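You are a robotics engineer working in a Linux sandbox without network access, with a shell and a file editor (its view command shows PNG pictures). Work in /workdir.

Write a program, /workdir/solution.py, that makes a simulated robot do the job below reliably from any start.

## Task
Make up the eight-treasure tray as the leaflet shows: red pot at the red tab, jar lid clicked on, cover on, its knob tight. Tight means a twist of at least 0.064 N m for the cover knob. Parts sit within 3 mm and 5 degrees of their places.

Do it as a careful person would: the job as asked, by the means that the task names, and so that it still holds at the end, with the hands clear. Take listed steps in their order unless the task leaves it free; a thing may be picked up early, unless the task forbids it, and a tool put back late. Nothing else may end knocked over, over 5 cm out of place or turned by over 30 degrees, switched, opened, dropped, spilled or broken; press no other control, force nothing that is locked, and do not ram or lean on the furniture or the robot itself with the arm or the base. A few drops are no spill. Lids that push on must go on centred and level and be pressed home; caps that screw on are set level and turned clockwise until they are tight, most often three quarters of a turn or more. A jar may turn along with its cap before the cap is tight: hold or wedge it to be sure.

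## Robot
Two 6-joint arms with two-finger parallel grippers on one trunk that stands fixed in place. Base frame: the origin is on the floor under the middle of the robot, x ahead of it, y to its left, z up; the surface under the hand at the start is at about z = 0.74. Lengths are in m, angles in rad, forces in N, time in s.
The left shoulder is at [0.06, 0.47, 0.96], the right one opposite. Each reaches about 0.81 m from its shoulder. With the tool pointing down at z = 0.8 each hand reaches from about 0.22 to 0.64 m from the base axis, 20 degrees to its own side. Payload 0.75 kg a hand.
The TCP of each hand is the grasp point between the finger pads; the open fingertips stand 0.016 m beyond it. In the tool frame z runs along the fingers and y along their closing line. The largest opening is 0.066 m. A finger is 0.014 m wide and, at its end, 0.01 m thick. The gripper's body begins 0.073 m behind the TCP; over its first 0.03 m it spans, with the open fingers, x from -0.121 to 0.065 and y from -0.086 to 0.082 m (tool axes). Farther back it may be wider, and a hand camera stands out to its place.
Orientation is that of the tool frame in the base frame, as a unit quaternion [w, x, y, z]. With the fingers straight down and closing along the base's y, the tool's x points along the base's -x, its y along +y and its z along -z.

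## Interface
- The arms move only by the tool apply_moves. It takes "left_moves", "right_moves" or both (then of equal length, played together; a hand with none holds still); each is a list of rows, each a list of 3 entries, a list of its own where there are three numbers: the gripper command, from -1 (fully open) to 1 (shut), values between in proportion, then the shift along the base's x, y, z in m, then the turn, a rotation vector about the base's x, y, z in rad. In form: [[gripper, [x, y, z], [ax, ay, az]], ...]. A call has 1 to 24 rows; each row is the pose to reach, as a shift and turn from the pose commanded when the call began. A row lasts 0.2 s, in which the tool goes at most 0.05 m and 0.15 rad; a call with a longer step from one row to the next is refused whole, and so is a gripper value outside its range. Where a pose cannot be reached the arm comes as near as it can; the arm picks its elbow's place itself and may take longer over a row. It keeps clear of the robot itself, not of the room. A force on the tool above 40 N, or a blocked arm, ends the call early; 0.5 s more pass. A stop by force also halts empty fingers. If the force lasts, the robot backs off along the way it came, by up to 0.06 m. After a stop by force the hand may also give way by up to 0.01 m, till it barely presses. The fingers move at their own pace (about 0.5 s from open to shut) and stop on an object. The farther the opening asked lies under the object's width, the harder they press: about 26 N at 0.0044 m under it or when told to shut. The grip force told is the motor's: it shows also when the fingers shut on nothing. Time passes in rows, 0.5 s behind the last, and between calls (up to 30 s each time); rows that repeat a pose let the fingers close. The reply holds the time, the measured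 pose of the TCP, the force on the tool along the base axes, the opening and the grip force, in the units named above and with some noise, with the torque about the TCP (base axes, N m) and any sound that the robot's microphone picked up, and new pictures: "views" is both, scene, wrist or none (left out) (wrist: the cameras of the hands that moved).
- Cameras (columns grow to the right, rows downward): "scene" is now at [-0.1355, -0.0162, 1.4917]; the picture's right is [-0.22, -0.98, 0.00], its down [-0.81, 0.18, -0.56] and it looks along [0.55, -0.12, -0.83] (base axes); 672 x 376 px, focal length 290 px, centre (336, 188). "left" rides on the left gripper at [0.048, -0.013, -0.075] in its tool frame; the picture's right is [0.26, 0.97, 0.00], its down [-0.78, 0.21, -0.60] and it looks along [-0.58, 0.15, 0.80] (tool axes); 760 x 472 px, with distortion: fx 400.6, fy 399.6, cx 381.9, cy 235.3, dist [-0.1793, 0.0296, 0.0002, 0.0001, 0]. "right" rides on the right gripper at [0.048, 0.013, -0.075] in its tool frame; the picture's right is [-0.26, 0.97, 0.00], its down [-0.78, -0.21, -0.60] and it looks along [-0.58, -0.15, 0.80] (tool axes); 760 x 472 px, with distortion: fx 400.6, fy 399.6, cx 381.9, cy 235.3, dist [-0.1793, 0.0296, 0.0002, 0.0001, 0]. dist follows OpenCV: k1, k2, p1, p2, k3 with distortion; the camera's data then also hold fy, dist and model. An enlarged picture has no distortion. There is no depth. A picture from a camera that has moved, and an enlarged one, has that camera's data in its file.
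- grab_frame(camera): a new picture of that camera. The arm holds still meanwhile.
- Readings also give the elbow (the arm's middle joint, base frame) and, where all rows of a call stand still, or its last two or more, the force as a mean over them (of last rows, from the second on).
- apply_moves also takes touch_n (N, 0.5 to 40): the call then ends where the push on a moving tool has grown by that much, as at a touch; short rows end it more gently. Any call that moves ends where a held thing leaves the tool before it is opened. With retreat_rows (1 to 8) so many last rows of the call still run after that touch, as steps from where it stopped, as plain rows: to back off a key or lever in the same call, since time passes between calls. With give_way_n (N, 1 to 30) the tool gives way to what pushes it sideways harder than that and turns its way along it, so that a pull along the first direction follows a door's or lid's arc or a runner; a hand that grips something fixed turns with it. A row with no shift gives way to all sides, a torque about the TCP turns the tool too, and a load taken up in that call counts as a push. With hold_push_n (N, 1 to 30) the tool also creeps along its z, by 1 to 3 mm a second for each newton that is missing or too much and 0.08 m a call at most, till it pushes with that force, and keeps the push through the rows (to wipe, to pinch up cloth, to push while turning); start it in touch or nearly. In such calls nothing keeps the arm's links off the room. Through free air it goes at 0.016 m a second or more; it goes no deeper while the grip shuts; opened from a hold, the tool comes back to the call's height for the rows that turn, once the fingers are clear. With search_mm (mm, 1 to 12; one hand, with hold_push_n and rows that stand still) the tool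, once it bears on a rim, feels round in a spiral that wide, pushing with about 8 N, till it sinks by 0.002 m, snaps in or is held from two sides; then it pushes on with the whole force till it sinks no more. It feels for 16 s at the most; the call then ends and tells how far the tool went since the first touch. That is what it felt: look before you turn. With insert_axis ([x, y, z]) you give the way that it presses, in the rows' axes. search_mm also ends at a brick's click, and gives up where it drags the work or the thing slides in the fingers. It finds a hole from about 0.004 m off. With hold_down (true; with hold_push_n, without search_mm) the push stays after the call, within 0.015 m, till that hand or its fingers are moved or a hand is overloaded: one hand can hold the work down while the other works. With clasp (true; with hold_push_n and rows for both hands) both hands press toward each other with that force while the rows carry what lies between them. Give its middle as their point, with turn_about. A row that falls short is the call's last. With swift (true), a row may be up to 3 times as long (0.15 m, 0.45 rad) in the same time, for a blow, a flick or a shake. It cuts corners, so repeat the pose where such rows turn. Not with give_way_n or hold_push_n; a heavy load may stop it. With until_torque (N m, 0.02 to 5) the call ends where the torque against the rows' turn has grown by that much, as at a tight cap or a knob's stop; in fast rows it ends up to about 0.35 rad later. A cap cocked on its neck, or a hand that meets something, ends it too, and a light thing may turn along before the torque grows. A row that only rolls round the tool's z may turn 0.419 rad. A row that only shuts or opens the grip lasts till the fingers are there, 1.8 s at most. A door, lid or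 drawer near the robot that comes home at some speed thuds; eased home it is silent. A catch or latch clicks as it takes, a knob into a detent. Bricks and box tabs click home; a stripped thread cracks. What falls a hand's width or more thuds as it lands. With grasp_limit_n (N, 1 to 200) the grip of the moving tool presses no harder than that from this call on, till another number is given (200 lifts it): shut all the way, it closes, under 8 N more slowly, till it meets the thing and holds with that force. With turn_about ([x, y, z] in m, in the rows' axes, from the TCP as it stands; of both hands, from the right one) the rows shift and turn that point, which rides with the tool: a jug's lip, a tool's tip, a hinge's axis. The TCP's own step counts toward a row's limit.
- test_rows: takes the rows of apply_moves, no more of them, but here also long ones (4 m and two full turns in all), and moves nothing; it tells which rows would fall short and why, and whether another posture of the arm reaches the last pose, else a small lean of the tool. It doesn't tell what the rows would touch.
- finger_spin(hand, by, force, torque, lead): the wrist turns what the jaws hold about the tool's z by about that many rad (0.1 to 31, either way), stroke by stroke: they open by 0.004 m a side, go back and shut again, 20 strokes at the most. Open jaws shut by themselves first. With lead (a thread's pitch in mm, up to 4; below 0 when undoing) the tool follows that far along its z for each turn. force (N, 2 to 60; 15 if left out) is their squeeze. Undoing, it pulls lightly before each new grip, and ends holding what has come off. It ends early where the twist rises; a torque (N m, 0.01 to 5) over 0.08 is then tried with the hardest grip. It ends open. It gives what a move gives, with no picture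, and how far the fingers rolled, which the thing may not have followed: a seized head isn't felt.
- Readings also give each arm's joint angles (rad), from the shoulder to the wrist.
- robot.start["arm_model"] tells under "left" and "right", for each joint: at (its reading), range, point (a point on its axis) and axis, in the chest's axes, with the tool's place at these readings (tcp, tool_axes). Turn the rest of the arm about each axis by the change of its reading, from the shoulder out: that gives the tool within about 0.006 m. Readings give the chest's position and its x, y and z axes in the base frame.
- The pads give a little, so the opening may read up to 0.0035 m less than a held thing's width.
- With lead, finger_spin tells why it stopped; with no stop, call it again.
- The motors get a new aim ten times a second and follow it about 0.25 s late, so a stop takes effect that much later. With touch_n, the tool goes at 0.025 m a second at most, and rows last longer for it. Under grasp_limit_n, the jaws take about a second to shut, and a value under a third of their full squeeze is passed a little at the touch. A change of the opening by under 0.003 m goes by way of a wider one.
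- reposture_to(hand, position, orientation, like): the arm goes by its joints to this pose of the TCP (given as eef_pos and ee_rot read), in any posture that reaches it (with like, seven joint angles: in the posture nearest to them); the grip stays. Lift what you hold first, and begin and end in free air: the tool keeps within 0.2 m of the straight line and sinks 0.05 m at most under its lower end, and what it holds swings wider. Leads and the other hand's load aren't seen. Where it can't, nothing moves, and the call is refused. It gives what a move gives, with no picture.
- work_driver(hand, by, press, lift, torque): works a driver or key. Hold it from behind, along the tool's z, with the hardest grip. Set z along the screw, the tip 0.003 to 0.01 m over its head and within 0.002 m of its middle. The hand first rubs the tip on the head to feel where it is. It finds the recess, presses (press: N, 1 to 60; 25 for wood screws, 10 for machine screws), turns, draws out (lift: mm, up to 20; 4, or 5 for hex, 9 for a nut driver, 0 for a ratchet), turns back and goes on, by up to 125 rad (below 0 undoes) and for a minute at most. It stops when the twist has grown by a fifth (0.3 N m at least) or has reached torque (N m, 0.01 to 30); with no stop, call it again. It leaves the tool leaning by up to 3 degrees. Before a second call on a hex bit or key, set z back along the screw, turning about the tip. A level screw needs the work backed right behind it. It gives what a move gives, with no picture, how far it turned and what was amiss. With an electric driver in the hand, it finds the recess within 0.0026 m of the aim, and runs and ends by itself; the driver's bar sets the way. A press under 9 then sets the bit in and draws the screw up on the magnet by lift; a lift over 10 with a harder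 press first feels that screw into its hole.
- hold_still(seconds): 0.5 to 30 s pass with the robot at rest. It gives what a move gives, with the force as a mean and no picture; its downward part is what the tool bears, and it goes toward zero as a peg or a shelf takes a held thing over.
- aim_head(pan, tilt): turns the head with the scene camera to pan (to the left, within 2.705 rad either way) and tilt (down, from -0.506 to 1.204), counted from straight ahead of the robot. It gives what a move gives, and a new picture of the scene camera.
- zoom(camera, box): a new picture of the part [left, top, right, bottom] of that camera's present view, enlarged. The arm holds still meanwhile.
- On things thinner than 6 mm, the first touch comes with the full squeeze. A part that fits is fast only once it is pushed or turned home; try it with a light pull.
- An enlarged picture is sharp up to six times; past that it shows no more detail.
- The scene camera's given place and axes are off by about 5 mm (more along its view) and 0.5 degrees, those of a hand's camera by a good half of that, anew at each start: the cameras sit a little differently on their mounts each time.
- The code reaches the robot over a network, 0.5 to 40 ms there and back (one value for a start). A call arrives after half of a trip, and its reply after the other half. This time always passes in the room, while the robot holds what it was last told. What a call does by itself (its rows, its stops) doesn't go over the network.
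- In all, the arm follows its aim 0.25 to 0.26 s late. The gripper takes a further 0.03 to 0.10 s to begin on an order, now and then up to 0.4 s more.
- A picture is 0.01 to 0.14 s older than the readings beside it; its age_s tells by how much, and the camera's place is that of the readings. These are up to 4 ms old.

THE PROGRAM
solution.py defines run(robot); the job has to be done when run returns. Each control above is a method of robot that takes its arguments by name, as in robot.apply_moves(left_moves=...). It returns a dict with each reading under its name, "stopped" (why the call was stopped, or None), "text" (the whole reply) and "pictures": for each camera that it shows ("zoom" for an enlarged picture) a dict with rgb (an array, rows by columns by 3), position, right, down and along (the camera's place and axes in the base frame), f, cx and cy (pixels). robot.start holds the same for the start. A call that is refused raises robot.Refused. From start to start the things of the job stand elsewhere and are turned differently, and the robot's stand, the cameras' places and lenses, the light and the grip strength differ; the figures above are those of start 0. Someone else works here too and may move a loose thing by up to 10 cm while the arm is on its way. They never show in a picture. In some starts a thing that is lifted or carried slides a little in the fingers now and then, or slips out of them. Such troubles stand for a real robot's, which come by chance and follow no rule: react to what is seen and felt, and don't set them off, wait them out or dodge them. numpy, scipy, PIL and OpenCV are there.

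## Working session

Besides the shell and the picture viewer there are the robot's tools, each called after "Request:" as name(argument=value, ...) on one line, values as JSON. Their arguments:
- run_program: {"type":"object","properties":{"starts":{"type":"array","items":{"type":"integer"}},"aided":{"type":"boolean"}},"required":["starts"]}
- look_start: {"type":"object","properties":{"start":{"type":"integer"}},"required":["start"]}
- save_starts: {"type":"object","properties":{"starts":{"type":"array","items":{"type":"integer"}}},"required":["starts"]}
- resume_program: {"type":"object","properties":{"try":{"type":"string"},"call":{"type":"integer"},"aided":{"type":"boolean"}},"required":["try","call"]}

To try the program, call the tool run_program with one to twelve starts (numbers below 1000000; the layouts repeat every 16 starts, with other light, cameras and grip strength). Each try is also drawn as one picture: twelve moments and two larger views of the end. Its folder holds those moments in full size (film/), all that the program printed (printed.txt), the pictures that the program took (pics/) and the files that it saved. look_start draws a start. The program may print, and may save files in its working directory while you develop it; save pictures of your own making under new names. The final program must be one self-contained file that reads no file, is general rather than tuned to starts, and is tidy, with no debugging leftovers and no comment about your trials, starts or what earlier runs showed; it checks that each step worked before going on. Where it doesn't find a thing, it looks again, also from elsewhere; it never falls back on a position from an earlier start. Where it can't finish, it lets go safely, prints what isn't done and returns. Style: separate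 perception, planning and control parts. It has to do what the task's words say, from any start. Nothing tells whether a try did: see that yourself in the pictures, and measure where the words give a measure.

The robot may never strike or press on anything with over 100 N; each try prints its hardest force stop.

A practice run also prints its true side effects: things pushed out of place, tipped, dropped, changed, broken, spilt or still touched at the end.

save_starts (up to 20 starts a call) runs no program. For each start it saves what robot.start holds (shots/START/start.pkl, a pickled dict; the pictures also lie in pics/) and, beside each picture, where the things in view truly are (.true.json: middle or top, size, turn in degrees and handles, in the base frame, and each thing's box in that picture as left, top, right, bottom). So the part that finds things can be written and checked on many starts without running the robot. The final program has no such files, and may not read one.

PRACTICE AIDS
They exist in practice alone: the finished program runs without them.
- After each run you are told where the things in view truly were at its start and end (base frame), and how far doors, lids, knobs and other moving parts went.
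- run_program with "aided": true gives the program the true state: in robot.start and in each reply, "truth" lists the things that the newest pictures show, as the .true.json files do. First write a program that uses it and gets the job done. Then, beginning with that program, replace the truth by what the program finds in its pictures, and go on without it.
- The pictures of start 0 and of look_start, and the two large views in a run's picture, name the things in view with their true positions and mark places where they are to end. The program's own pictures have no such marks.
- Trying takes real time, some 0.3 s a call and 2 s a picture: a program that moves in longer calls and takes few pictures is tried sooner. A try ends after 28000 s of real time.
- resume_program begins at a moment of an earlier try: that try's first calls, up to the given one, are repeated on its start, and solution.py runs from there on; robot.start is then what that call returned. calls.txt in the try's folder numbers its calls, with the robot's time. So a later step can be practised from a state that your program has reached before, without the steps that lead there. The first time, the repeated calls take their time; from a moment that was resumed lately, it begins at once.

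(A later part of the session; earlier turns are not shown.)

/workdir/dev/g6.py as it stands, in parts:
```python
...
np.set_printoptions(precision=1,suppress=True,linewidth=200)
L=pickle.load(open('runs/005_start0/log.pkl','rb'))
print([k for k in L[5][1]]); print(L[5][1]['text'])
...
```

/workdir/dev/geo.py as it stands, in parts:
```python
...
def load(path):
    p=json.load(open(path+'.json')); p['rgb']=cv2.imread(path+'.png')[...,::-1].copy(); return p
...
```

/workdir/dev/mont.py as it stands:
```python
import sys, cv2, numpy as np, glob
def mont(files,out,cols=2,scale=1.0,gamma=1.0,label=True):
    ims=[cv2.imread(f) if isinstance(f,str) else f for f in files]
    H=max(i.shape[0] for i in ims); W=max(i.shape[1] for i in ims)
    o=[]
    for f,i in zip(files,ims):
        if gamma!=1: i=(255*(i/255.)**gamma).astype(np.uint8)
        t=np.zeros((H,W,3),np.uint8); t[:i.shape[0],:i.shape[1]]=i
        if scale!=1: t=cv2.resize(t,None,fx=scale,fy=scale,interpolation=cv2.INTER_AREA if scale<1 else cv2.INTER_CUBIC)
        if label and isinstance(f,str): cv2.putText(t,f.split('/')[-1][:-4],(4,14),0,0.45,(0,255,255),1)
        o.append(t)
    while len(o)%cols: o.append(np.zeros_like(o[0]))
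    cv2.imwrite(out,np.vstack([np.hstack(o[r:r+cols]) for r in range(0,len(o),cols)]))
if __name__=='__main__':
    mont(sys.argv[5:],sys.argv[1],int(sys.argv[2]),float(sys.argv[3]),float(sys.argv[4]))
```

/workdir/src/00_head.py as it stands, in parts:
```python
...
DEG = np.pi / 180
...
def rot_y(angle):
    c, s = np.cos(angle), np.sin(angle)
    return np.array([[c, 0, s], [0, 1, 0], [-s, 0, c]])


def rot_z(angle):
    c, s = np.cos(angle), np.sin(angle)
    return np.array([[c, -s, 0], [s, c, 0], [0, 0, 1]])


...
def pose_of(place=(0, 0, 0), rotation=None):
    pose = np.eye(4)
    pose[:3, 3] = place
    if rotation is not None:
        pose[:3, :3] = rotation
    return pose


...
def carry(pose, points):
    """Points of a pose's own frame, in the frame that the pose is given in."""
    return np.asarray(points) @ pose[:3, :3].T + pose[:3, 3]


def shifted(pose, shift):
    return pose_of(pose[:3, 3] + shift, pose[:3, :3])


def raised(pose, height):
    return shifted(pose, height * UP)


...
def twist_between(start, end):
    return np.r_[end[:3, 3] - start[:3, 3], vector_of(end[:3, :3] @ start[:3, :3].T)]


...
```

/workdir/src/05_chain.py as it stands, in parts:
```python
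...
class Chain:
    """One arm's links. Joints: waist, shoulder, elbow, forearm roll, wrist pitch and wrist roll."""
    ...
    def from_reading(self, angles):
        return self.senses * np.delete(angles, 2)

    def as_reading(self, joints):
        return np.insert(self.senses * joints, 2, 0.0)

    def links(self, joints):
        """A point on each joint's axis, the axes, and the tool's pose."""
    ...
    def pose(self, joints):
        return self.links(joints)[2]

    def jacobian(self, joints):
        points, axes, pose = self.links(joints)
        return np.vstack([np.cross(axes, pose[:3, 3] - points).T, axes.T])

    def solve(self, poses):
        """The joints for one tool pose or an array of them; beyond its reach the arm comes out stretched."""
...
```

Request:
run_program(starts=[1], aided=true)

```text
start 1: the program ran to its end; ended at 203 s after 261 calls; force stops 0; side effects: none; picture: runs/006_start1/film.png
truly, at the start (base frame, m): lacquer tray middle [0.505, -0.025, 0.755], turned -90.0 degrees; red snack pot middle [0.315, -0.142, 0.765], turned -88.0 degrees; teal snack pot middle [0.448, -0.221, 0.765], turned 95.0 degrees; orange snack pot middle [0.325, 0.36, 0.765], turned 142.0 degrees; purple snack pot middle [0.324, 0.092, 0.765], turned -91.0 degrees; yellow snack pot middle [0.579, -0.244, 0.765], turned -73.0 degrees; blue snack pot middle [0.326, -0.016, 0.765], turned -96.0 degrees; pink snack pot middle [0.339, -0.274, 0.765], turned -91.0 degrees; green snack pot middle [0.321, 0.208, 0.765], turned -128.0 degrees; seed jar middle [0.378, -0.383, 0.763], turned 175.0 degrees; tray cover middle [0.521, 0.25, 0.767], turned -90.0 degrees; jar lid middle [0.495, -0.384, 0.746], turned 139.0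 degrees; cover knob middle [0.704, -0.298, 0.753], turned -77.0 degrees; leaflet middle [0.748, -0.005, 0.873], turned -90.0 degrees
truly, at the end (base frame, m): lacquer tray middle [0.505, -0.025, 0.755], turned -90.0 degrees; red snack pot middle [0.315, -0.142, 0.765], turned -88.0 degrees; teal snack pot middle [0.448, -0.221, 0.765], turned 95.0 degrees; orange snack pot middle [0.325, 0.36, 0.765], turned 142.0 degrees; purple snack pot middle [0.324, 0.092, 0.765], turned -91.0 degrees; yellow snack pot middle [0.579, -0.244, 0.765], turned -73.0 degrees; blue snack pot middle [0.326, -0.016, 0.765], turned -96.0 degrees; pink snack pot middle [0.339, -0.274, 0.765], turned -91.0 degrees; green snack pot middle [0.321, 0.208, 0.765], turned -128.0 degrees; seed jar middle [0.378, -0.383, 0.763], turned 175.0 degrees; tray cover middle [0.521, 0.25, 0.767], turned -90.0 degrees; jar lid middle [0.495, -0.384, 0.746], turned 139.0 degrees; cover knob middle [0.704, -0.298, 0.753], turned -77.0 degrees; leaflet middle [0.748, -0.005, 0.873], turned -90.0 degrees; express label middle [0.437, 0.58, 0.815], turned -90.0 degrees; gift box right inner wall middle [0.314, 0.636, 0.741], turned to 0.0 degrees (shut 90.0, open 0.0)
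truly, parts that move: gift box right inner wall turns from 90 (shut) to 0 (open) degrees: 0 at the start, 0 to 0 on the way, 0 at the end
left post [-0.061 -0.095  1.498  0.071  0.781 -0.086] [-0.    -0.023 -0.003  0.006 -0.006  0.   ] 1.7 None
-1 0.0662 0.0
-0.6 0.0532 0.1
-0.2 0.0401 0.0
0.2 0.0263 0.2
0.6 0.013 0.1
1 0.0 25.6
right post [ 0.061 -0.095  1.498 -0.071  0.781  0.086] [-0.005 -0.027 -0.001  0.006 -0.011 -0.012] 13.7 None
-1 0.0661 0.1
-0.6 0.0525 0.0
-0.2 0.04 0.0
0.2 0.026 0.1
0.6 0.0131 0.1
1 0.0001 26.3
left post [ 0.322 -0.346  2.027  0.     1.461  0.022] [ 0.006 -0.016  0.001 -0.003  0.004  0.01 ] 25.6 None
right post [ 0.773  0.834  0.835  0.002  1.123 -0.007] [-0.002 -0.012 -0.017  0.    -0.001 -0.004] 27.4 None
```

```bash
cd /workdir; cat > dev/g8.py <<'E'
import sys,pickle
for f in ('00_head','05_chain'): exec(open(f'/workdir/src/{f}.py').read())
np.set_printoptions(precision=1,suppress=True,linewidth=220)
d=pickle.load(open('/workdir/shots/1/start.pkl','rb'))
L=pickle.load(open('runs/006_start1/log.pkl','rb')); c=Chain('right',d); h='right'
W=900;im=np.full((6*200,2*W,3),255,np.uint8)
for j in range(6):
    R=[(u,r) for t,hh,u,r in L if t=='j%d'%j]
    U=np.array([u for u,r in R]); Q=np.array([c.from_reading(r[h+'_joint angles']) for u,r in R]); P=np.array([r[h+'_eef_pos'] for u,r in R])
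    print('joint',j,'u-q',(U-Q)[:,j]*1e3)
    print('   q',(Q[:,j]-Q[0,j])*1e3)
    print('   others range',np.ptp(Q,axis=0)*1e3)
    Pq=np.array([c.pose(q)[:3,3] for q in Q]); print('   tcp - fk(q) mean',(P-Pq).mean(0)*1e3,'std',(P-Pq).std(0)*1e3)
    Jp=c.jacobian(Q[0])[:3,j]; print('   q from tcp',((P-P[0])@Jp/(Jp@Jp+1e-9))*1e3)
    F=np.array([np.r_[r[h+'_contact_force'],r[h+'_torque']] for u,r in R]); tau=np.array([c.jacobian(q).T@f for q,f in zip(Q,F)])
    A=np.c_[(U-Q)[:,j],np.ones(len(U))]; x=np.linalg.lstsq(A,tau[:,j],rcond=None)[0]; print('   kp',x[0],'offset',-x[1]/x[0]*1e3,'res',(A@x-tau[:,j]).std())
E
python3 dev/g8.py; python3 dev/mont.py tmp/a.png 3 0.8 0.6 runs/006_start1/pics/0{0[1-9],1[0-9]}_{left,right}.png 2>/dev/null || python3 dev/mont.py tmp/a.png 3 0.8 0.6 $(ls runs/006_start1/pics/*.png | grep -v 000_)
```

```text
joint 0 u-q [ 0.5  2.5  2.5  4.5  5.5  5.5  5.5  4.5  6.5  4.5  6.5  8.5  4.5  2.5  0.5 -1.5 -3.5 -5.5 -7.5 -9.5 -7.5 -6.5 -4.5 -6.5 -8.5 -7.5 -7.5 -7.5 -6.5 -6.5 -4.5 -5.5 -3.5 -1.5  0.5  2.5  4.5  6.5  7.5  5.5]
   q [  0.   0.   2.   2.   3.   5.   7.  10.  10.  14.  14.  14.  16.  16.  16.  16.  16.  16.  16.  16.  12.   9.   5.   5.   5.   2.   0.  -2.  -5.  -7. -11. -12. -12. -12. -12. -12. -12. -12. -11.  -7.]
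   others range [28.  5.  8.  7. 14. 10.]
   tcp - fk(q) mean [-0.1 -0.3  0.1] std [0.3 0.3 0.4]
   q from tcp [  0.   -0.1  -0.2   0.3   3.    4.2   6.1   9.1  10.2  13.3  14.6  14.8  14.9  14.9  15.   15.3  15.   15.   15.1  13.9  10.3   9.2   6.1   4.9   3.8   1.9  -0.4  -2.4  -5.2  -7.3 -10.2 -12.4 -12.8 -12.8 -12.9 -12.9
 -13.  -12.4 -11.   -8. ]
   kp -19.352920108906446 offset 1.4062032004731595 res 0.3119254589127847
joint 1 u-q [-15.9 -14.9 -11.9 -15.9 -12.9  -9.9 -15.9 -12.9 -18.9 -16.9 -13.9 -12.9 -15.9 -18.9 -21.9 -24.9 -27.9 -30.9 -33.9 -36.9 -37.9 -40.9 -43.9 -45.9 -46.9 -47.9 -48.9 -43.9 -44.9 -40.9 -43.9 -44.9 -32.9 -29.9 -26.9 -23.9
 -20.9 -17.9 -14.9 -11.9]
   q [ 0.  2.  2.  9.  9.  9. 18. 18. 27. 28. 28. 30. 30. 30. 30. 30. 30. 30. 30. 30. 28. 28. 28. 27. 25. 23. 21. 13. 11.  4.  4.  2. -7. -7. -7. -7. -7. -7. -7. -7.]
   others range [ 3. 37. 16.  3. 24.  5.]
   tcp - fk(q) mean [-0.1 -0.2  0.2] std [0.4 0.3 0.5]
   q from tcp [ 0.   2.7  2.7 10.2 10.  10.7 19.1 19.  27.7 27.4 27.9 31.3 31.7 32.3 31.1 29.9 28.4 28.6 28.  29.4 28.2 27.3 27.4 25.5 24.4 22.4 20.8 10.8 11.5  2.9  3.   3.  -0.3 -0.5 -0.4 -1.  -2.2 -2.6 -2.1 -2.3]
   kp -21.105027454424857 offset -23.197622978204965 res 0.5984808804395507
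joint 2 u-q [ -7.7 -10.7  -7.7  -4.7 -16.7 -13.7 -10.7  -7.7  -6.7 -14.7 -12.7 -13.7 -16.7 -15.7 -10.7 -13.7 -14.7 -10.7 -11.7  -7.7  -3.7  -6.7  -9.7 -12.7 -13.7  -6.7  -2.7  -0.7  -3.7  -9.7 -12.7 -10.7  -7.7  -4.7 -13.7 -10.7
  -7.7  -4.7  -1.7  -0.7]
   q [  0.   6.   6.   6.  21.  21.  21.  21.  23.  34.  35.  39.  39.  35.  27.  27.  25.  18.  16.   9.   2.   2.   2.   2.   0. -10. -17. -22. -22. -19. -19. -24. -24. -24. -12. -12. -12. -12. -12. -10.]
   others range [ 2.  7. 63.  7. 26.  1.]
   tcp - fk(q) mean [-0.5  0.2  0. ] std [0.3 0.3 0.4]
   q from tcp [  0.    3.5   7.    6.6  19.7  22.1  21.4  21.8  24.2  33.4  34.8  37.6  38.4  38.   31.9  31.   30.2  25.9  20.9  16.3  14.   10.9  11.3  11.5   9.8   1.9  -3.2  -7.5  -7.9 -10.4 -10.  -11.4 -11.6 -15.2  -5.1  -3.1
  -1.5  -0.8  -1.    2.1]
   kp 21.364653347348437 offset -29.564591211428795 res 0.8043706481671141
joint 3 u-q [ 2.5  4.5  1.5  3.5  5.5  2.5  4.5  6.5  4.5  5.5  3.5  5.5  3.5  1.5 -0.5 -4.5 -6.5  4.5  2.5  0.5 -1.5 -3.5 -5.5  2.5 -1.5 -3.5 -1.5 -3.5 -0.5 -2.5 -4.5 -6.5 -4.5 -2.5 -0.5  1.5  5.5  0.5  2.5  4.5]
   q [  0.   0.   5.   5.   5.  10.  10.  10.  14.  15.  19.  19.  19.  19.  19.  21.  21.   8.   8.   8.   8.   8.   8.  -2.   0.   0.  -4.  -4.  -9.  -9.  -9.  -9.  -9.  -9.  -9.  -9. -11.  -4.  -4.  -4.]
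   others range [ 0.  2.  9. 32. 12.  2.]
   tcp - fk(q) mean [-0.1 -0.1  0. ] std [0.2 0.2 0.4]
   q from tcp [ 0.  -0.   7.   5.9  6.2 11.7 12.1 12.5 16.8 17.2 22.7 23.1 22.7 23.1 23.4 24.2 24.2 10.9 10.9 11.3 11.3 11.3 10.5  0.7  2.3  2.3 -0.1 -0.5 -5.1 -5.9 -5.9 -5.9 -6.3 -6.3 -5.9 -6.4 -6.4 -1.3 -0.9 -0.5]
   kp 2.8535720793753345 offset -3.182797190598428 res 0.08160668356282208
joint 4 u-q [-10.9  -8.9  -4.9  -1.9  -6.9  -4.9  -2.9  -0.9   7.1  -1.9   0.1  -2.9  -4.9  -6.9   0.1  -3.9  -7.9  -5.9  -7.9 -13.9  -6.9  -8.9 -10.9  -0.9  -0.9  -4.9  -9.9   0.1  -0.9  -2.9  -5.9 -11.9 -11.9  -7.9  -5.9  -3.9
   3.1  -7.9  -5.9   1.1]
   q [  0.   0.  -2.  -3.   4.   4.   4.   4.  -2.   9.   9.  14.  14.  14.   5.   7.   9.   5.   5.   9.   0.   0.   0. -12. -14. -12.  -9. -21. -22. -22. -21. -17. -15. -17. -17. -17. -22.  -9.  -9. -14.]
   others range [ 0.  2. 14.  7. 36.  2.]
   tcp - fk(q) mean [-0.3  0.1  0.5] std [0.2 0.1 0.4]
   q from tcp [  0.   -0.3  -2.2  -1.7   3.9   5.4   5.4   5.9  18.5  28.   27.8  32.2  32.4  31.7  16.5  17.8  19.   15.7  15.4   7.7   0.2   0.5   1.   -3.8  -3.6  -2.1   0.  -17.4 -17.4 -16.9 -14.6 -17.6 -18.1 -19.  -18.8 -18.3
 -10.4  -8.   -8.5  -7.2]
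   kp -96.6054247461295 offset -3.0640257496637533 res 0.38305295896856656
joint 5 u-q [ 3.8  5.8  3.8  5.8  7.8  9.8  6.8  8.8  5.8  7.8  4.8  6.8  4.8  2.8  0.8 -3.2 -0.2 -2.2 -4.2 -6.2 -8.2 -3.2 -3.2 -5.2 -2.2 -4.2 -6.2  0.8 -1.2 -3.2 -4.2 -6.2 -4.2 -2.2 -0.2  1.8  3.8  2.8  4.8  4.8]
   q [ 0.  0.  4.  4.  4.  4.  9.  9. 14. 14. 19. 19. 19. 19. 19. 21. 16. 16. 16. 16. 16.  9.  7.  7.  2.  2.  2. -7. -7. -7. -8. -8. -8. -8. -8. -8. -8. -5. -5. -3.]
   others range [ 0.  0.  8.  9. 14. 29.]
   tcp - fk(q) mean [-0.2 -0.  -0.1] std [0.2 0.2 0.3]
   q from tcp [ 0. -0. -0. -0. -0. -0. -0. -0. -0. -0. -0. -0. -0. -0. -0. -0. -0. -0. -0. -0. -0. -0. -0. -0. -0. -0. -0.  0.  0.  0. -0. -0. -0. -0. -0. -0. -0. -0. -0. -0.]
   kp -3.196076068718334 offset 0.3614931338890086 res 0.023022477844465532
```

View /workdir/tmp/a.png

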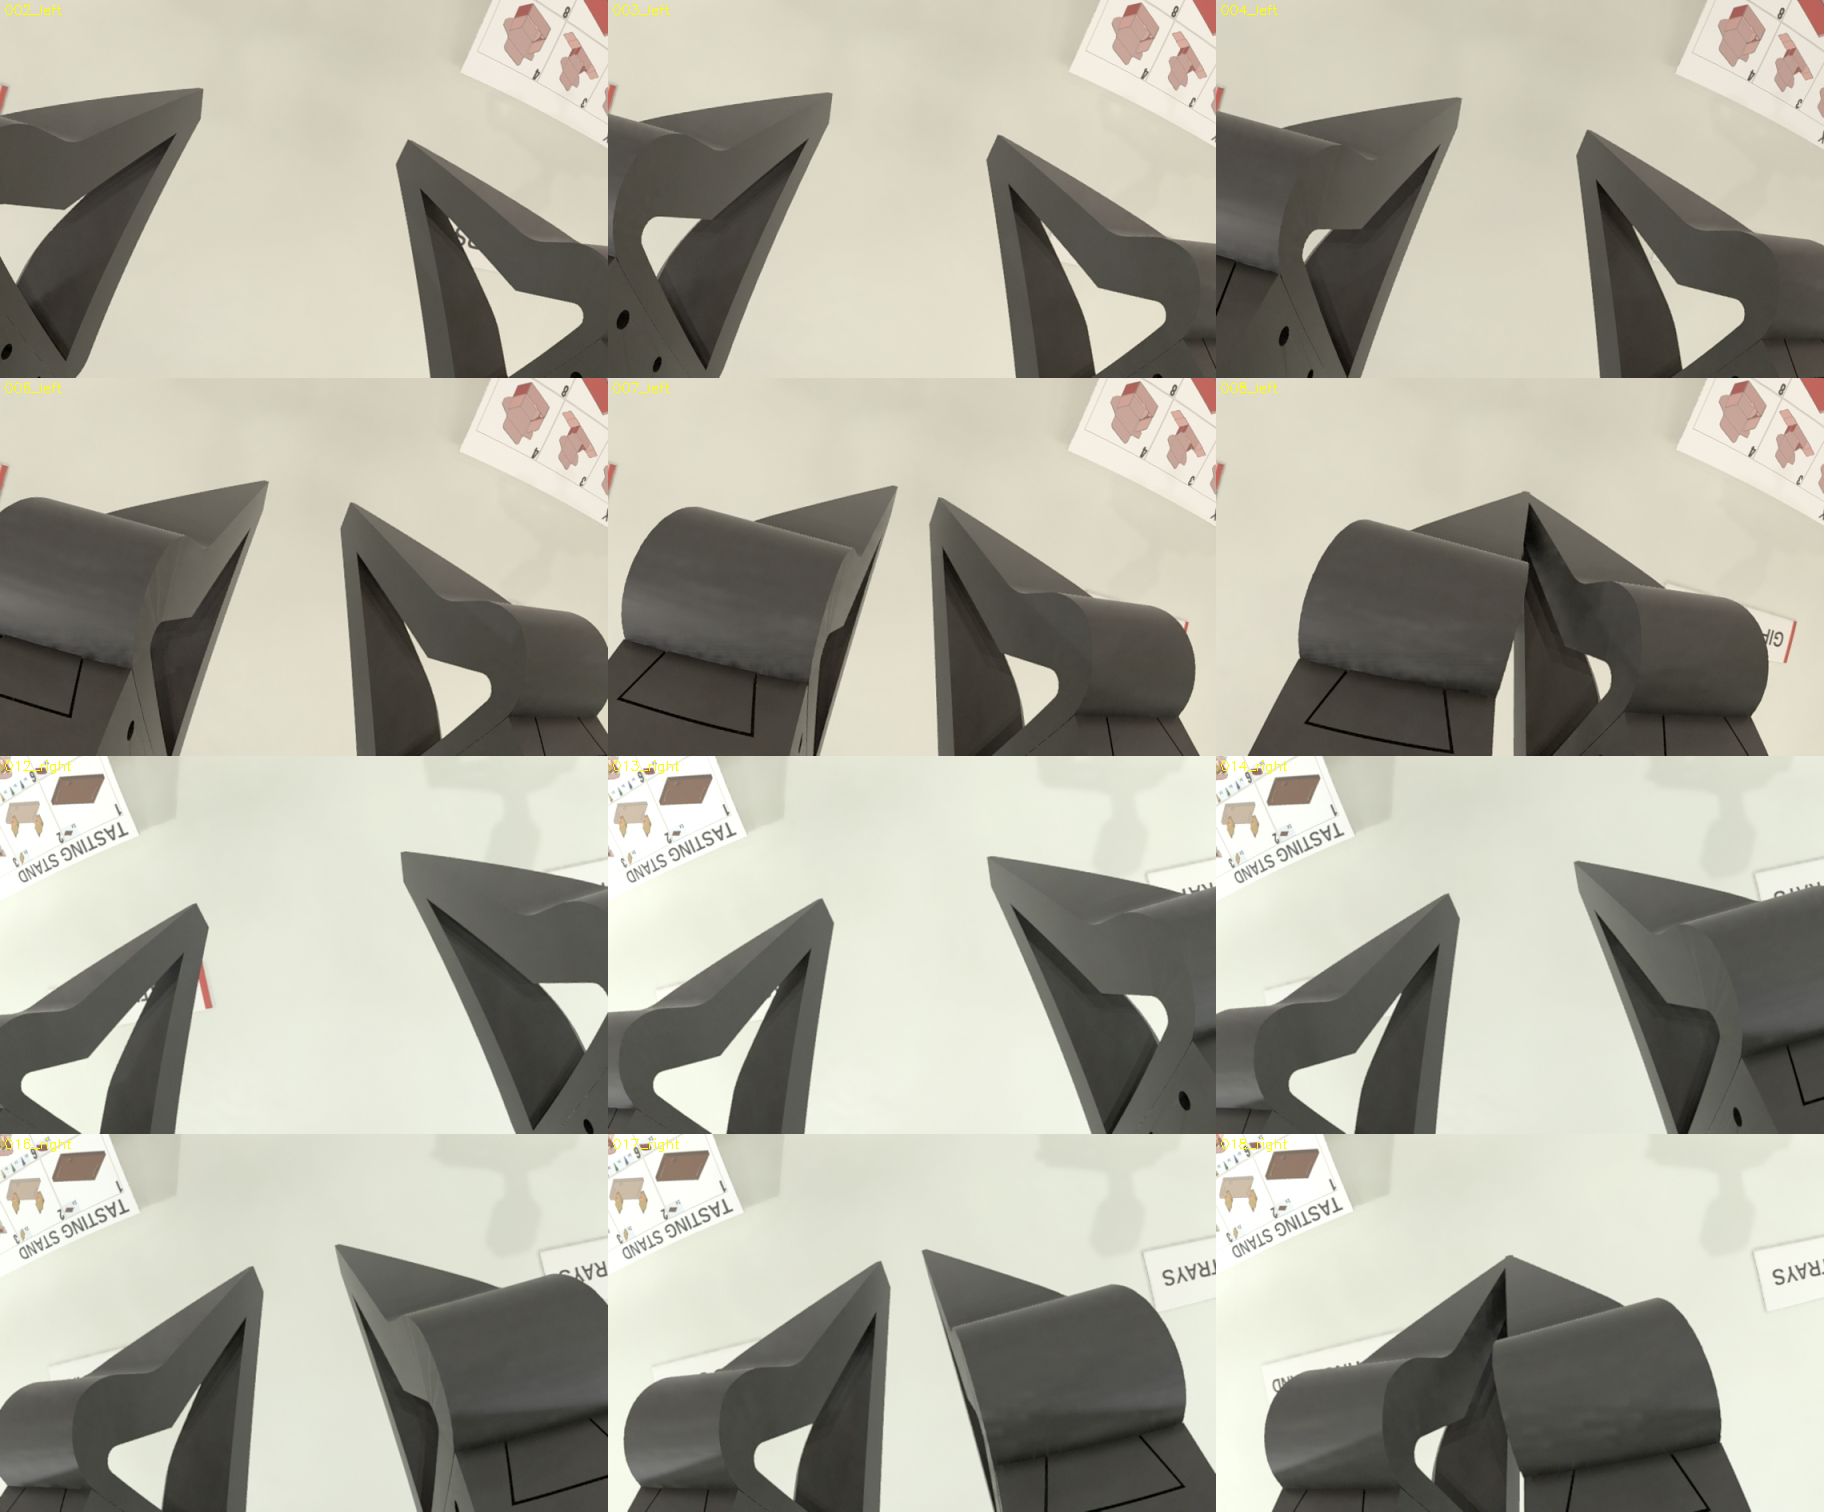

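```bash
cd /workdir; cat > dev/g9.py <<'E'
import sys,pickle
for f in ('00_head','05_chain'): exec(open(f'/workdir/src/{f}.py').read())
np.set_printoptions(precision=1,suppress=True,linewidth=220)
d=pickle.load(open('/workdir/shots/1/start.pkl','rb'))
L=pickle.load(open('runs/006_start1/log.pkl','rb')); c=Chain('right',d); h='right'
u0=[u for t,hh,u,r in L if t=='still'][0]
for t,hh,u,r in L:
    if t in('j2','j4','still'):
        q=c.from_reading(r[h+'_joint angles']); F=np.r_[r[h+'_contact_force'],r[h+'_torque']]
        print(t,'%.1f'%r['time_s'],'u',((u-u0)*1e3)[[1,2,4]],'q',((q-u0)*1e3)[[1,2,4]],'err',(np.array(r[h+'_eef_pos'])-c.pose(u)[:3,3])*1e3,'tau',(c.jacobian(q).T@F)[[1,2,4]].round(2).tolist())
E
python3 dev/g9.py
```

```text
still 28.1 u [0. 0. 0.] q [13.9 12.7  2.9] err [ -3.9  -2.4 -13.1] tau [0.45, 1.69, 1.43]
still 28.8 u [0. 0. 0.] q [13.9 12.7  2.9] err [ -3.8  -2.4 -13.1] tau [0.17, 1.29, 1.16]
still 29.6 u [0. 0. 0.] q [13.9 12.7  2.9] err [ -3.7  -2.3 -13. ] tau [1.23, 1.92, 1.32]
j2 88.2 u [0. 3. 0.] q [11.9 10.7 -2.1] err [ -1.3  -2.3 -10.5] tau [-0.46, -0.58, -0.37]
j2 89.0 u [0. 6. 0.] q [11.9 16.7 -6.1] err [ -1.2  -2.2 -10.9] tau [-0.15, -0.53, -0.44]
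j2 89.7 u [0. 9. 0.] q [11.9 16.7  2.9] err [ -1.8  -3.  -10.5] tau [0.25, 0.87, 0.71]
j2 90.4 u [ 0. 12.  0.] q [11.9 16.7  0.9] err [-1.1 -2.3 -9.4] tau [-0.12, -0.17, -0.09]
j2 91.2 u [ 0. 15.  0.] q [11.9 31.7 -8.1] err [ -1.8  -3.3 -13.7] tau [0.01, 0.04, 0.03]
j2 91.9 u [ 0. 18.  0.] q [11.9 31.7  0.9] err [ -2.8  -3.7 -12.8] tau [0.34, 1.07, 0.87]
j2 92.6 u [ 0. 21.  0.] q [11.9 31.7 -1.1] err [ -2.   -3.  -11.6] tau [-0.56, -0.0, 0.29]
j2 93.3 u [ 0. 24.  0.] q [13.9 31.7 -1.1] err [ -1.6  -2.4 -10.8] tau [-0.38, -0.51, -0.33]
j2 94.0 u [ 0. 27.  0.] q [13.9 33.7 -1.1] err [ -1.3  -2.2 -10.7] tau [-0.41, -0.68, -0.45]
j2 94.8 u [ 0. 30.  0.] q [13.9 44.7 -4.1] err [ -2.2  -3.1 -13. ] tau [-0.42, -0.11, 0.06]
j2 95.6 u [ 0. 33.  0.] q [13.9 45.7 -4.1] err [ -1.6  -3.3 -12.4] tau [-0.12, 0.19, 0.21]
j2 96.3 u [ 0. 36.  0.] q [13.9 49.7 -4.1] err [ -1.6  -3.  -12.4] tau [-0.73, -0.89, -0.5]
j2 97.0 u [ 0. 33.  0.] q [13.9 49.7 -4.1] err [ -2.3  -3.7 -13.7] tau [-0.05, -0.23, -0.25]
j2 97.7 u [ 0. 30.  0.] q [13.9 45.7  3.9] err [ -3.2  -4.6 -14.2] tau [0.56, 1.28, 0.98]
j2 98.4 u [ 0. 27.  0.] q [13.9 37.7  5.9] err [ -2.8  -4.3 -13. ] tau [-0.29, 0.7, 0.82]
j2 99.1 u [ 0. 24.  0.] q [13.9 37.7  3.9] err [ -2.9  -4.4 -14. ] tau [-0.72, 0.1, 0.46]
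j2 100.0 u [ 0. 21.  0.] q [15.9 35.7  3.9] err [ -3.3  -4.8 -14.7] tau [0.71, 1.42, 1.03]
j2 100.8 u [ 0. 18.  0.] q [15.9 28.7  9.9] err [ -3.5  -4.8 -13.9] tau [0.32, 1.44, 1.24]
j2 101.5 u [ 0. 15.  0.] q [15.9 26.7  2.9] err [ -3.   -3.2 -13.8] tau [0.05, 0.33, 0.33]
j2 102.2 u [ 0. 12.  0.] q [15.9 19.7  7.9] err [ -3.   -3.3 -13. ] tau [0.54, 1.61, 1.29]
j2 102.9 u [0. 9. 0.] q [17.9 12.7 12.9] err [ -3.2  -3.4 -13.2] tau [0.49, 1.44, 1.16]
j2 103.6 u [0. 6. 0.] q [17.9 12.7  3.9] err [ -1.7  -3.6 -13.8] tau [-0.41, -0.3, -0.07]
j2 104.3 u [0. 3. 0.] q [17.9 12.7  3.9] err [ -2.2  -4.1 -15. ] tau [0.41, 0.56, 0.34]
j2 105.0 u [0. 0. 0.] q [17.9 12.7  5.9] err [ -2.8  -4.7 -16.1] tau [1.1, 1.59, 1.03]
j2 105.7 u [ 0. -3.  0.] q [17.9 10.7  2.9] err [ -3.1  -4.4 -16.8] tau [0.51, 0.64, 0.42]
j2 106.5 u [ 0. -6.  0.] q [17.9  0.7  7.9] err [ -2.9  -3.4 -14.8] tau [0.83, 1.67, 1.26]
j2 107.3 u [ 0. -9.  0.] q [18.9 -6.3 14.9] err [ -3.2  -3.9 -13.4] tau [0.76, 1.51, 1.14]
j2 108.0 u [  0. -12.   0.] q [ 18.9 -11.3  17.9] err [ -3.   -3.7 -12.9] tau [0.57, 1.58, 1.3]
j2 108.7 u [  0. -15.   0.] q [ 18.9 -11.3  16.9] err [ -3.4  -4.  -13.9] tau [0.29, 1.07, 0.94]
j2 109.4 u [  0. -18.   0.] q [18.9 -8.3 -1.1] err [ -1.9  -2.7 -15.4] tau [-0.56, -0.66, -0.39]
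j2 110.1 u [  0. -21.   0.] q [18.9 -8.3 -1.1] err [ -2.4  -3.2 -16.7] tau [0.04, -0.08, -0.12]
j2 110.8 u [  0. -24.   0.] q [ 18.9 -13.3   7.9] err [ -3.5  -4.3 -16.6] tau [0.55, 1.36, 1.09]
j2 111.5 u [  0. -21.   0.] q [ 18.9 -13.3   7.9] err [ -2.9  -3.8 -15.4] tau [0.38, 0.8, 0.64]
j2 112.2 u [  0. -18.   0.] q [ 18.9 -13.3   0.9] err [ -1.2  -2.2 -13.5] tau [-0.39, -0.73, -0.52]
j2 113.0 u [  0. -15.   0.] q [18.9 -1.3 -8.1] err [ -1.7  -2.7 -16.6] tau [-0.15, -0.56, -0.46]
j2 113.7 u [  0. -12.   0.] q [18.9 -1.3 -1.1] err [ -1.8  -3.6 -15.7] tau [0.15, 0.39, 0.3]
j2 114.4 u [ 0. -9.  0.] q [18.9 -1.3  2.9] err [ -2.6  -3.1 -14.9] tau [0.71, 1.02, 0.67]
j2 115.1 u [ 0. -6.  0.] q [18.9 -1.3  3.9] err [ -1.9  -2.9 -14.1] tau [0.61, 1.04, 0.72]
j2 115.8 u [ 0. -3.  0.] q [18.9 -1.3  3.9] err [ -1.3  -2.5 -13. ] tau [-0.97, -0.61, -0.12]
j2 116.5 u [0. 0. 0.] q [18.9  0.7  5.9] err [ -1.4  -2.6 -12.9] tau [-0.01, 0.2, 0.19]
j4 145.8 u [0. 0. 2.] q [20.9  2.7 12.9] err [ -2.4  -3.5 -15.3] tau [0.53, 1.35, 1.08]
j4 146.7 u [0. 0. 4.] q [22.9  2.7 12.9] err [ -2.1  -3.3 -15.1] tau [0.77, 0.89, 0.53]
j4 147.4 u [0. 0. 6.] q [22.9  2.7 10.9] err [ -1.6  -2.7 -14.9] tau [0.15, -0.21, -0.23]
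j4 148.2 u [0. 0. 8.] q [22.9  2.7  9.9] err [ -1.4  -2.5 -14.9] tau [-0.44, -0.37, -0.13]
j4 148.9 u [ 0.  0. 10.] q [22.9  2.7 16.9] err [ -2.2  -2.7 -15. ] tau [0.21, 0.54, 0.42]
j4 149.6 u [ 0.  0. 12.] q [22.9  2.7 16.9] err [ -2.1  -2.6 -15. ] tau [0.78, 0.19, -0.18]
j4 150.3 u [ 0.  0. 14.] q [22.9  2.7 16.9] err [ -1.8  -2.4 -14.9] tau [-0.23, -0.29, -0.17]
j4 151.0 u [ 0.  0. 16.] q [22.9  2.7 16.9] err [ -1.6  -2.1 -14.8] tau [0.03, -0.18, -0.2]
j4 151.9 u [ 0.  0. 18.] q [22.9 14.7 10.9] err [ -2.5  -2.8 -18.3] tau [0.24, -0.1, -0.23]
j4 152.7 u [ 0.  0. 20.] q [22.9 12.7 21.9] err [ -3.3  -4.  -18.9] tau [0.92, 1.18, 0.71]
j4 153.4 u [ 0.  0. 22.] q [22.9 12.7 21.9] err [ -3.   -3.7 -18.6] tau [0.17, -0.09, -0.13]
j4 154.1 u [ 0.  0. 24.] q [22.9 12.7 26.9] err [ -3.5  -4.  -18.5] tau [0.42, 0.74, 0.51]
j4 154.8 u [ 0.  0. 22.] q [20.9 12.7 26.9] err [ -3.8  -4.3 -18.5] tau [0.23, 1.0, 0.87]
j4 155.5 u [ 0.  0. 20.] q [22.9 12.7 26.9] err [ -4.1  -4.5 -18.5] tau [0.79, 1.34, 0.94]
j4 156.3 u [ 0.  0. 18.] q [22.9  9.7 17.9] err [ -2.4  -3.  -16.8] tau [-0.55, -0.91, -0.64]
j4 157.0 u [ 0.  0. 16.] q [22.9  9.7 19.9] err [ -2.8  -3.5 -16.9] tau [0.8, 0.82, 0.41]
j4 157.7 u [ 0.  0. 14.] q [22.9  9.7 21.9] err [ -3.3  -3.9 -17.2] tau [0.51, 0.9, 0.62]
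j4 158.4 u [ 0.  0. 12.] q [22.9  7.7 17.9] err [ -3.6  -3.2 -17.1] tau [0.45, 0.33, 0.14]
j4 159.1 u [ 0.  0. 10.] q [22.9  7.7 17.9] err [ -3.9  -3.4 -17.2] tau [0.64, 0.93, 0.6]
j4 159.9 u [0. 0. 8.] q [22.9  2.7 21.9] err [ -3.4  -3.1 -15.3] tau [0.61, 1.35, 1.02]
j4 160.6 u [0. 0. 6.] q [22.9  2.7 12.9] err [ -2.   -2.9 -15.1] tau [-0.13, -0.23, -0.17]
j4 161.3 u [0. 0. 4.] q [22.9  2.7 12.9] err [ -2.4  -3.2 -15.2] tau [0.34, 0.2, 0.01]
j4 162.0 u [0. 0. 2.] q [22.9  2.7 12.9] err [ -2.7  -3.4 -15.5] tau [0.22, 0.65, 0.55]
j4 162.7 u [0. 0. 0.] q [22.9  7.7  0.9] err [ -2.5  -2.4 -16.4] tau [-0.62, -0.79, -0.45]
j4 163.4 u [ 0.  0. -2.] q [22.9  7.7 -1.1] err [ -2.8  -2.7 -16.6] tau [-0.36, -0.72, -0.52]
j4 164.1 u [ 0.  0. -4.] q [22.9  7.7  0.9] err [ -3.2  -3.1 -16.9] tau [-0.12, 0.32, 0.35]
j4 164.8 u [ 0.  0. -6.] q [22.9  7.7  3.9] err [ -3.8  -3.7 -17.1] tau [0.5, 1.21, 0.95]
j4 165.6 u [ 0.  0. -8.] q [22.9  4.7 -8.1] err [ -2.   -1.7 -15.4] tau [-0.78, -1.05, -0.66]
j4 166.3 u [  0.   0. -10.] q [22.9  4.7 -9.1] err [ -2.2  -1.9 -15.7] tau [-0.58, -0.98, -0.66]
j4 167.0 u [  0.   0. -12.] q [22.9  5.7 -9.1] err [ -2.5  -2.3 -15.9] tau [-0.73, -0.99, -0.59]
j4 167.7 u [  0.   0. -14.] q [22.9  5.7 -8.1] err [ -3.1  -2.8 -16.3] tau [0.36, 0.69, 0.5]
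j4 168.4 u [  0.   0. -16.] q [22.9  0.7 -4.1] err [ -3.   -3.  -15.3] tau [0.51, 1.37, 1.09]
j4 169.1 u [  0.   0. -14.] q [22.9  0.7 -2.1] err [ -2.8  -2.6 -15.1] tau [0.05, 0.78, 0.75]
j4 169.8 u [  0.   0. -12.] q [22.9  0.7 -4.1] err [ -2.4  -2.3 -14.8] tau [-0.34, -0.4, -0.2]
j4 170.5 u [  0.   0. -10.] q [22.9  0.7 -4.1] err [ -2.1  -2.  -14.8] tau [-0.02, -0.04, -0.0]
j4 171.2 u [ 0.  0. -8.] q [22.9  0.7 -4.1] err [ -1.9  -1.8 -14.8] tau [0.45, 0.18, -0.01]
j4 172.0 u [ 0.  0. -6.] q [22.9  9.7 -9.1] err [ -2.2  -2.2 -17.1] tau [-0.57, -1.1, -0.78]
j4 172.7 u [ 0.  0. -4.] q [22.9  2.7  3.9] err [ -2.3  -2.9 -15.5] tau [1.09, 1.64, 1.11]
j4 173.4 u [ 0.  0. -2.] q [22.9  2.7  3.9] err [ -2.   -2.7 -15.2] tau [0.26, 0.6, 0.51]
j4 174.1 u [0. 0. 0.] q [22.9  5.7 -1.1] err [ -1.7  -2.3 -16.2] tau [-0.91, -1.16, -0.69]
```

```bash
cd /workdir; cat > dev/x2.py <<'E'
import pickle
def quat(R):
    x,y,z,w=Rotation.from_matrix(R).as_quat(); return [w,x,y,z]
DOWN=np.diag([-1.,1,-1])
np.set_printoptions(precision=1,suppress=True,linewidth=220)
def run(robot):
    LOG=[]
    ch={h:Chain(h,robot.start) for h in ('left','right')}
    aim={}; grip={'left':-1,'right':-1}
    def post(h,T):
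        q=ch[h].solve(T)
        r=robot.reposture_to(hand=h,position=list(T[:3,3]),orientation=quat(T[:3,:3]),like=list(ch[h].as_reading(q)))
        aim[h]=T; return q
    def send(h,Ts,tag,**kw):
        rows=[]
        for T in Ts:
            e=twist_between(aim[h],T); rows.append([grip[h],list(e[:3]),list(e[3:])])
        r=robot.apply_moves(**{h+'_moves':rows},views='none',**kw); aim[h]=T
        LOG.append((tag,h,T.copy(),{k:v for k,v in r.items() if k not in('pictures','truth','text')}))
        return r
    post('left',pose_of([0.3,0.55,1.03],rot_z(0.3)@DOWN))
    h='right'; c=ch[h]
    rng=np.random.default_rng(0)
    for T0 in (pose_of([0.51,-0.03,0.87],rot_z(0.78)@rot_y(-20*DEG)@DOWN),pose_of([0.55,-0.0,0.87],rot_z(0.1)@rot_y(-35*DEG)@DOWN)):
      post(h,raised(T0,0.03))
      for step,n in ((0.01,1),(0.01,4),(0.005,1),(0.03,3)):
        E=[];Q=[]
        for rep in range(6):
            T1=shifted(T0,rng.normal(size=3)*0.001)
            send(h,[raised(T1,0.03),raised(T1,0.045)],'up'); send(h,[raised(T1,0.03)],'pre')
            z=0.03
            for k in range(min(3,round(0.03/step))):
                r=send(h,[raised(T1,z-step*(i+1)/n) for i in range(n)],'down'); z-=step
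                E.append(rot_z(-0.78)@(np.array(r[h+'_eef_pos'])-aim[h][:3,3])*1e3); Q.append((c.solve(aim[h])-c.from_reading(r[h+'_joint angles']))*1e3)
        print(step,n,'err mean',np.mean(E,0),'std',np.std(E,0).round(2).tolist(),'u-q',np.mean(Q,0),np.std(Q,0))
        print('   radial',np.array(E)[:,0],'\n   tang',np.array(E)[:,1])
    pickle.dump(LOG,open('log.pkl','wb'))
E
cat src/00_head.py src/05_chain.py dev/x2.py > solution.py
```

```text
(no output)
```

Request:
run_program(starts=[1], aided=true)

```text
start 1: the program ran to its end; ended at 196 s after 219 calls; force stops 0; side effects: none; picture: runs/007_start1/film.png
truly, at the start (base frame, m): lacquer tray middle [0.505, -0.025, 0.755], turned -90.0 degrees; red snack pot middle [0.315, -0.142, 0.765], turned -88.0 degrees; teal snack pot middle [0.448, -0.221, 0.765], turned 95.0 degrees; orange snack pot middle [0.325, 0.36, 0.765], turned 142.0 degrees; purple snack pot middle [0.324, 0.092, 0.765], turned -91.0 degrees; yellow snack pot middle [0.579, -0.244, 0.765], turned -73.0 degrees; blue snack pot middle [0.326, -0.016, 0.765], turned -96.0 degrees; pink snack pot middle [0.339, -0.274, 0.765], turned -91.0 degrees; green snack pot middle [0.321, 0.208, 0.765], turned -128.0 degrees; seed jar middle [0.378, -0.383, 0.763], turned 175.0 degrees; tray cover middle [0.521, 0.25, 0.767], turned -90.0 degrees; jar lid middle [0.495, -0.384, 0.746], turned 139.0 degrees; cover knob middle [0.704, -0.298, 0.753], turned -77.0 degrees; leaflet middle [0.748, -0.005, 0.873], turned -90.0 degrees
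truly, at the end (base frame, m): lacquer tray middle [0.505, -0.025, 0.755], turned -90.0 degrees; red snack pot middle [0.315, -0.142, 0.765], turned -88.0 degrees; teal snack pot middle [0.448, -0.221, 0.765], turned 95.0 degrees; orange snack pot middle [0.325, 0.36, 0.765], turned 142.0 degrees; purple snack pot middle [0.324, 0.092, 0.765], turned -91.0 degrees; yellow snack pot middle [0.579, -0.244, 0.765], turned -73.0 degrees; blue snack pot middle [0.326, -0.016, 0.765], turned -96.0 degrees; pink snack pot middle [0.339, -0.274, 0.765], turned -91.0 degrees; green snack pot middle [0.321, 0.208, 0.765], turned -128.0 degrees; seed jar middle [0.378, -0.383, 0.763], turned 175.0 degrees; tray cover middle [0.521, 0.25, 0.767], turned -90.0 degrees; cover knob middle [0.704, -0.298, 0.753], turned -77.0 degrees; leaflet middle [0.748, -0.005, 0.873], turned -90.0 degrees; express label middle [0.437, 0.58, 0.815], turned -90.0 degrees; gift box right inner wall middle [0.314, 0.636, 0.741], turned to 0.0 degrees (shut 90.0, open 0.0); label feeder middle [0.48, 0.58, 0.777], turned -90.0 degrees
truly, parts that move: gift box right inner wall turns from 90 (shut) to 0 (open) degrees: 0 at the start, 0 to 0 on the way, 0 at the end
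0.01 1 err mean [ -2.6  -2.  -10.3] std [0.65, 0.54, 3.9] u-q [  3.3 -17.8   4.    0.3  -9.9  -4.1] [0.9 6.4 4.6 0.5 2.8 1.3]
   radial [-3.1 -2.5 -2.2 -2.7 -3.2 -1.7 -1.5 -1.7 -2.6 -4.  -2.8 -2.7 -2.9 -2.5 -2.4 -3.4 -3.6 -2.1] 
   tang [-2.2 -2.  -2.  -2.  -1.7 -1.6 -1.9 -1.9 -1.4 -2.3 -2.  -2.1 -3.1 -3.  -2.7 -1.5 -1.1 -1.1]
0.01 4 err mean [ -2.8  -0.4 -12. ] std [0.56, 0.68, 3.79] u-q [  0.3 -19.7   2.1   0.8  -7.7  -3. ] [1.4 6.  3.8 0.6 2.4 1.3]
   radial [-3.2 -2.7 -2.  -3.3 -3.3 -2.8 -2.6 -3.2 -2.9 -3.5 -2.2 -2.7 -3.8 -2.6 -2.9 -3.5 -2.4 -1.5] 
   tang [-1.5 -1.3 -1.   0.5  0.9  0.7 -0.2 -0.1  0.1 -0.9 -1.  -0.8 -1.  -0.8 -0.5 -0.1  0.   0.1]
0.005 1 err mean [ -2.6  -0.2 -13.3] std [0.89, 0.93, 4.64] u-q [  0.3 -23.8   4.5   0.5  -9.   -1.7] [1.8 6.5 4.4 0.7 2.4 1.5]
   radial [-3.7 -2.8 -1.6 -2.7 -2.9 -1.9 -2.6 -2.7 -1.9 -1.9 -2.5 -3.1 -1.4 -1.6 -2.  -3.5 -3.9 -4.7] 
   tang [-0.8 -0.5 -0.7  1.5  1.5  1.5  0.1 -0.1  0.2 -1.6 -1.4 -1.3  0.2  0.2  0.1 -0.8 -0.9 -0.5]
0.03 3 err mean [-2.4  0.2 -8.3] std [0.54, 1.04, 1.05] u-q [ -1.2 -14.6   3.2   0.4  -8.   -2. ] [1.8 2.3 3.5 0.7 1.6 2. ]
   radial [-1.4 -2.6 -3.3 -2.3 -2.3 -2.5] 
   tang [-0.7  2.1  0.9 -0.2  0.2 -1. ]
0.01 1 err mean [ -5.   -1.7 -26.8] std [0.9, 1.34, 3.19] u-q [  3.4 -38.3  -1.7  -7.   -5.3   6.9] [ 1.7  7.  12.1  1.5  5.6  4.8]
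   radial [-4.  -4.7 -7.  -4.7 -4.1 -3.7 -4.5 -6.6 -5.7 -6.  -4.9 -5.8 -5.4 -4.5 -4.6 -3.7 -5.5 -5.3] 
   tang [-1.2 -1.2 -1.4 -2.8 -2.6 -2.3 -3.  -3.3 -3.  -2.  -1.6 -1.5 -2.7 -2.6 -2.4  1.1  0.9  0.9]
0.01 4 err mean [ -4.9  -0.8 -27.5] std [0.61, 0.92, 2.4] u-q [  1.9 -42.7   5.6  -7.8  -8.9  10.3] [1.5 3.4 6.6 0.9 3.2 1.6]
   radial [-4.1 -4.5 -5.  -5.4 -3.5 -6.1 -5.  -5.7 -5.2 -4.5 -5.8 -4.9 -5.1 -4.9 -4.6 -4.5 -4.6 -4.8] 
   tang [-2.  -2.  -1.9 -1.4 -1.1 -1.1  0.3  0.   0.2 -1.9 -1.9 -1.7  0.5  0.3  0.5 -0.9 -0.6 -0.6]
0.005 1 err mean [ -4.5  -0.1 -29.8] std [0.67, 1.18, 2.03] u-q [  1.5 -49.5  12.6  -8.4 -11.7  11.8] [ 1.6  6.5 13.8  1.8  6.6  3.9]
   radial [-5.1 -5.  -4.8 -3.1 -4.3 -4.5 -4.1 -5.1 -4.1 -4.  -4.9 -5.7 -3.8 -3.1 -4.8 -4.6 -5.  -4.1] 
   tang [-2.1 -2.2 -2.1  0.8  0.6  0.6  1.5  1.3  1.7  0.1  0.2  0.1  0.5  0.3  0.4 -1.  -1.  -0.7]
0.03 3 err mean [ -5.3  -0.2 -26.6] std [0.76, 0.98, 3.9] u-q [  0.3 -38.7   0.6  -7.7  -6.5   9.9] [1.6 6.  7.7 0.5 3.9 2.3]
   radial [-4.3 -5.3 -4.6 -6.6 -5.2 -5.9] 
   tang [-0.7  0.6  0.1  0.2 -2.2  0.5]
```

```bash
cd /workdir; cat > dev/g10.py <<'E'
import sys,pickle
for f in ('00_head','05_chain'): exec(open(f'/workdir/src/{f}.py').read())
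sys.path.insert(0,'dev')
np.set_printoptions(precision=1,suppress=True,linewidth=220)
d=pickle.load(open('/workdir/shots/1/start.pkl','rb'))
ch={h:Chain(h,d) for h in ('left','right')}
def grav(c,q):
    P,A,T=c.links(q)
    ms=[(1,(P[1]+2*P[2])/3,0.79),(2,P[2]+(P[3]-P[2])*0.35,0.32),(3,P[2]+(P[3]-P[2])*0.85,0.41),(5,carry(T,[-0.02,0,-0.12]),0.7)]
    return np.array([sum(A[j]@np.cross(p-P[j],[0,0,-9.81*m]) for k,p,m in ms if k>=j) for j in range(6)])
rows=[]
for run in ('003_start0','005_start0'):
    L=pickle.load(open(f'runs/{run}/log.pkl','rb')); prev={}
    for tag,r,cmd in L:
        if not tag.startswith('go'): continue
        h=tag[3:]; c=ch[h]; u=c.solve(pose_of(*cmd[h])); q=c.from_reading(r[h+'_joint angles'])
        if h in prev: rows.append((run,h,q,u-q,q-prev[h],grav(c,q)))
        prev[h]=q
L=pickle.load(open('runs/007_start1/log.pkl','rb')); prev=None
for tag,h,T,r in L:
    c=ch[h]; u=c.solve(T); q=c.from_reading(r[h+'_joint angles'])
    if prev is not None: rows.append(('7',h,q,u-q,q-prev,grav(c,q)))
    prev=q
im=np.full((900,1500,3),255,np.uint8)
for j in range(1,5):
    ox,oy=750*((j-1)%2),450*((j-1)//2)
    g=np.array([r[5][j] for r in rows]); lo,hi=g.min(),g.max()
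    for v in range(-80,41,20):
        cv2.line(im,(ox,oy+150-3*v),(ox+740,oy+150-3*v),(200,200,200)); cv2.putText(im,str(v),(ox,oy+150-3*v),0,0.4,(0,0,0))
    cv2.putText(im,'joint %d tau %.1f..%.1f'%(j,lo,hi),(ox+200,oy+20),0,0.6,(0,0,0))
    for run,h,q,e,dq,t in rows:
        if abs(dq[j])>0.008:
            p=(int(ox+40+690*(t[j]-lo)/(hi-lo)),int(oy+150-3000*e[j]))
            cv2.circle(im,p,4 if h=='right' else 7,(0,0,255) if dq[j]>0 else (255,0,0),-1 if run=='7' else 1)
cv2.imwrite('tmp/a.png',im)
E
python3 dev/g10.py
```

```text
(no output)
```

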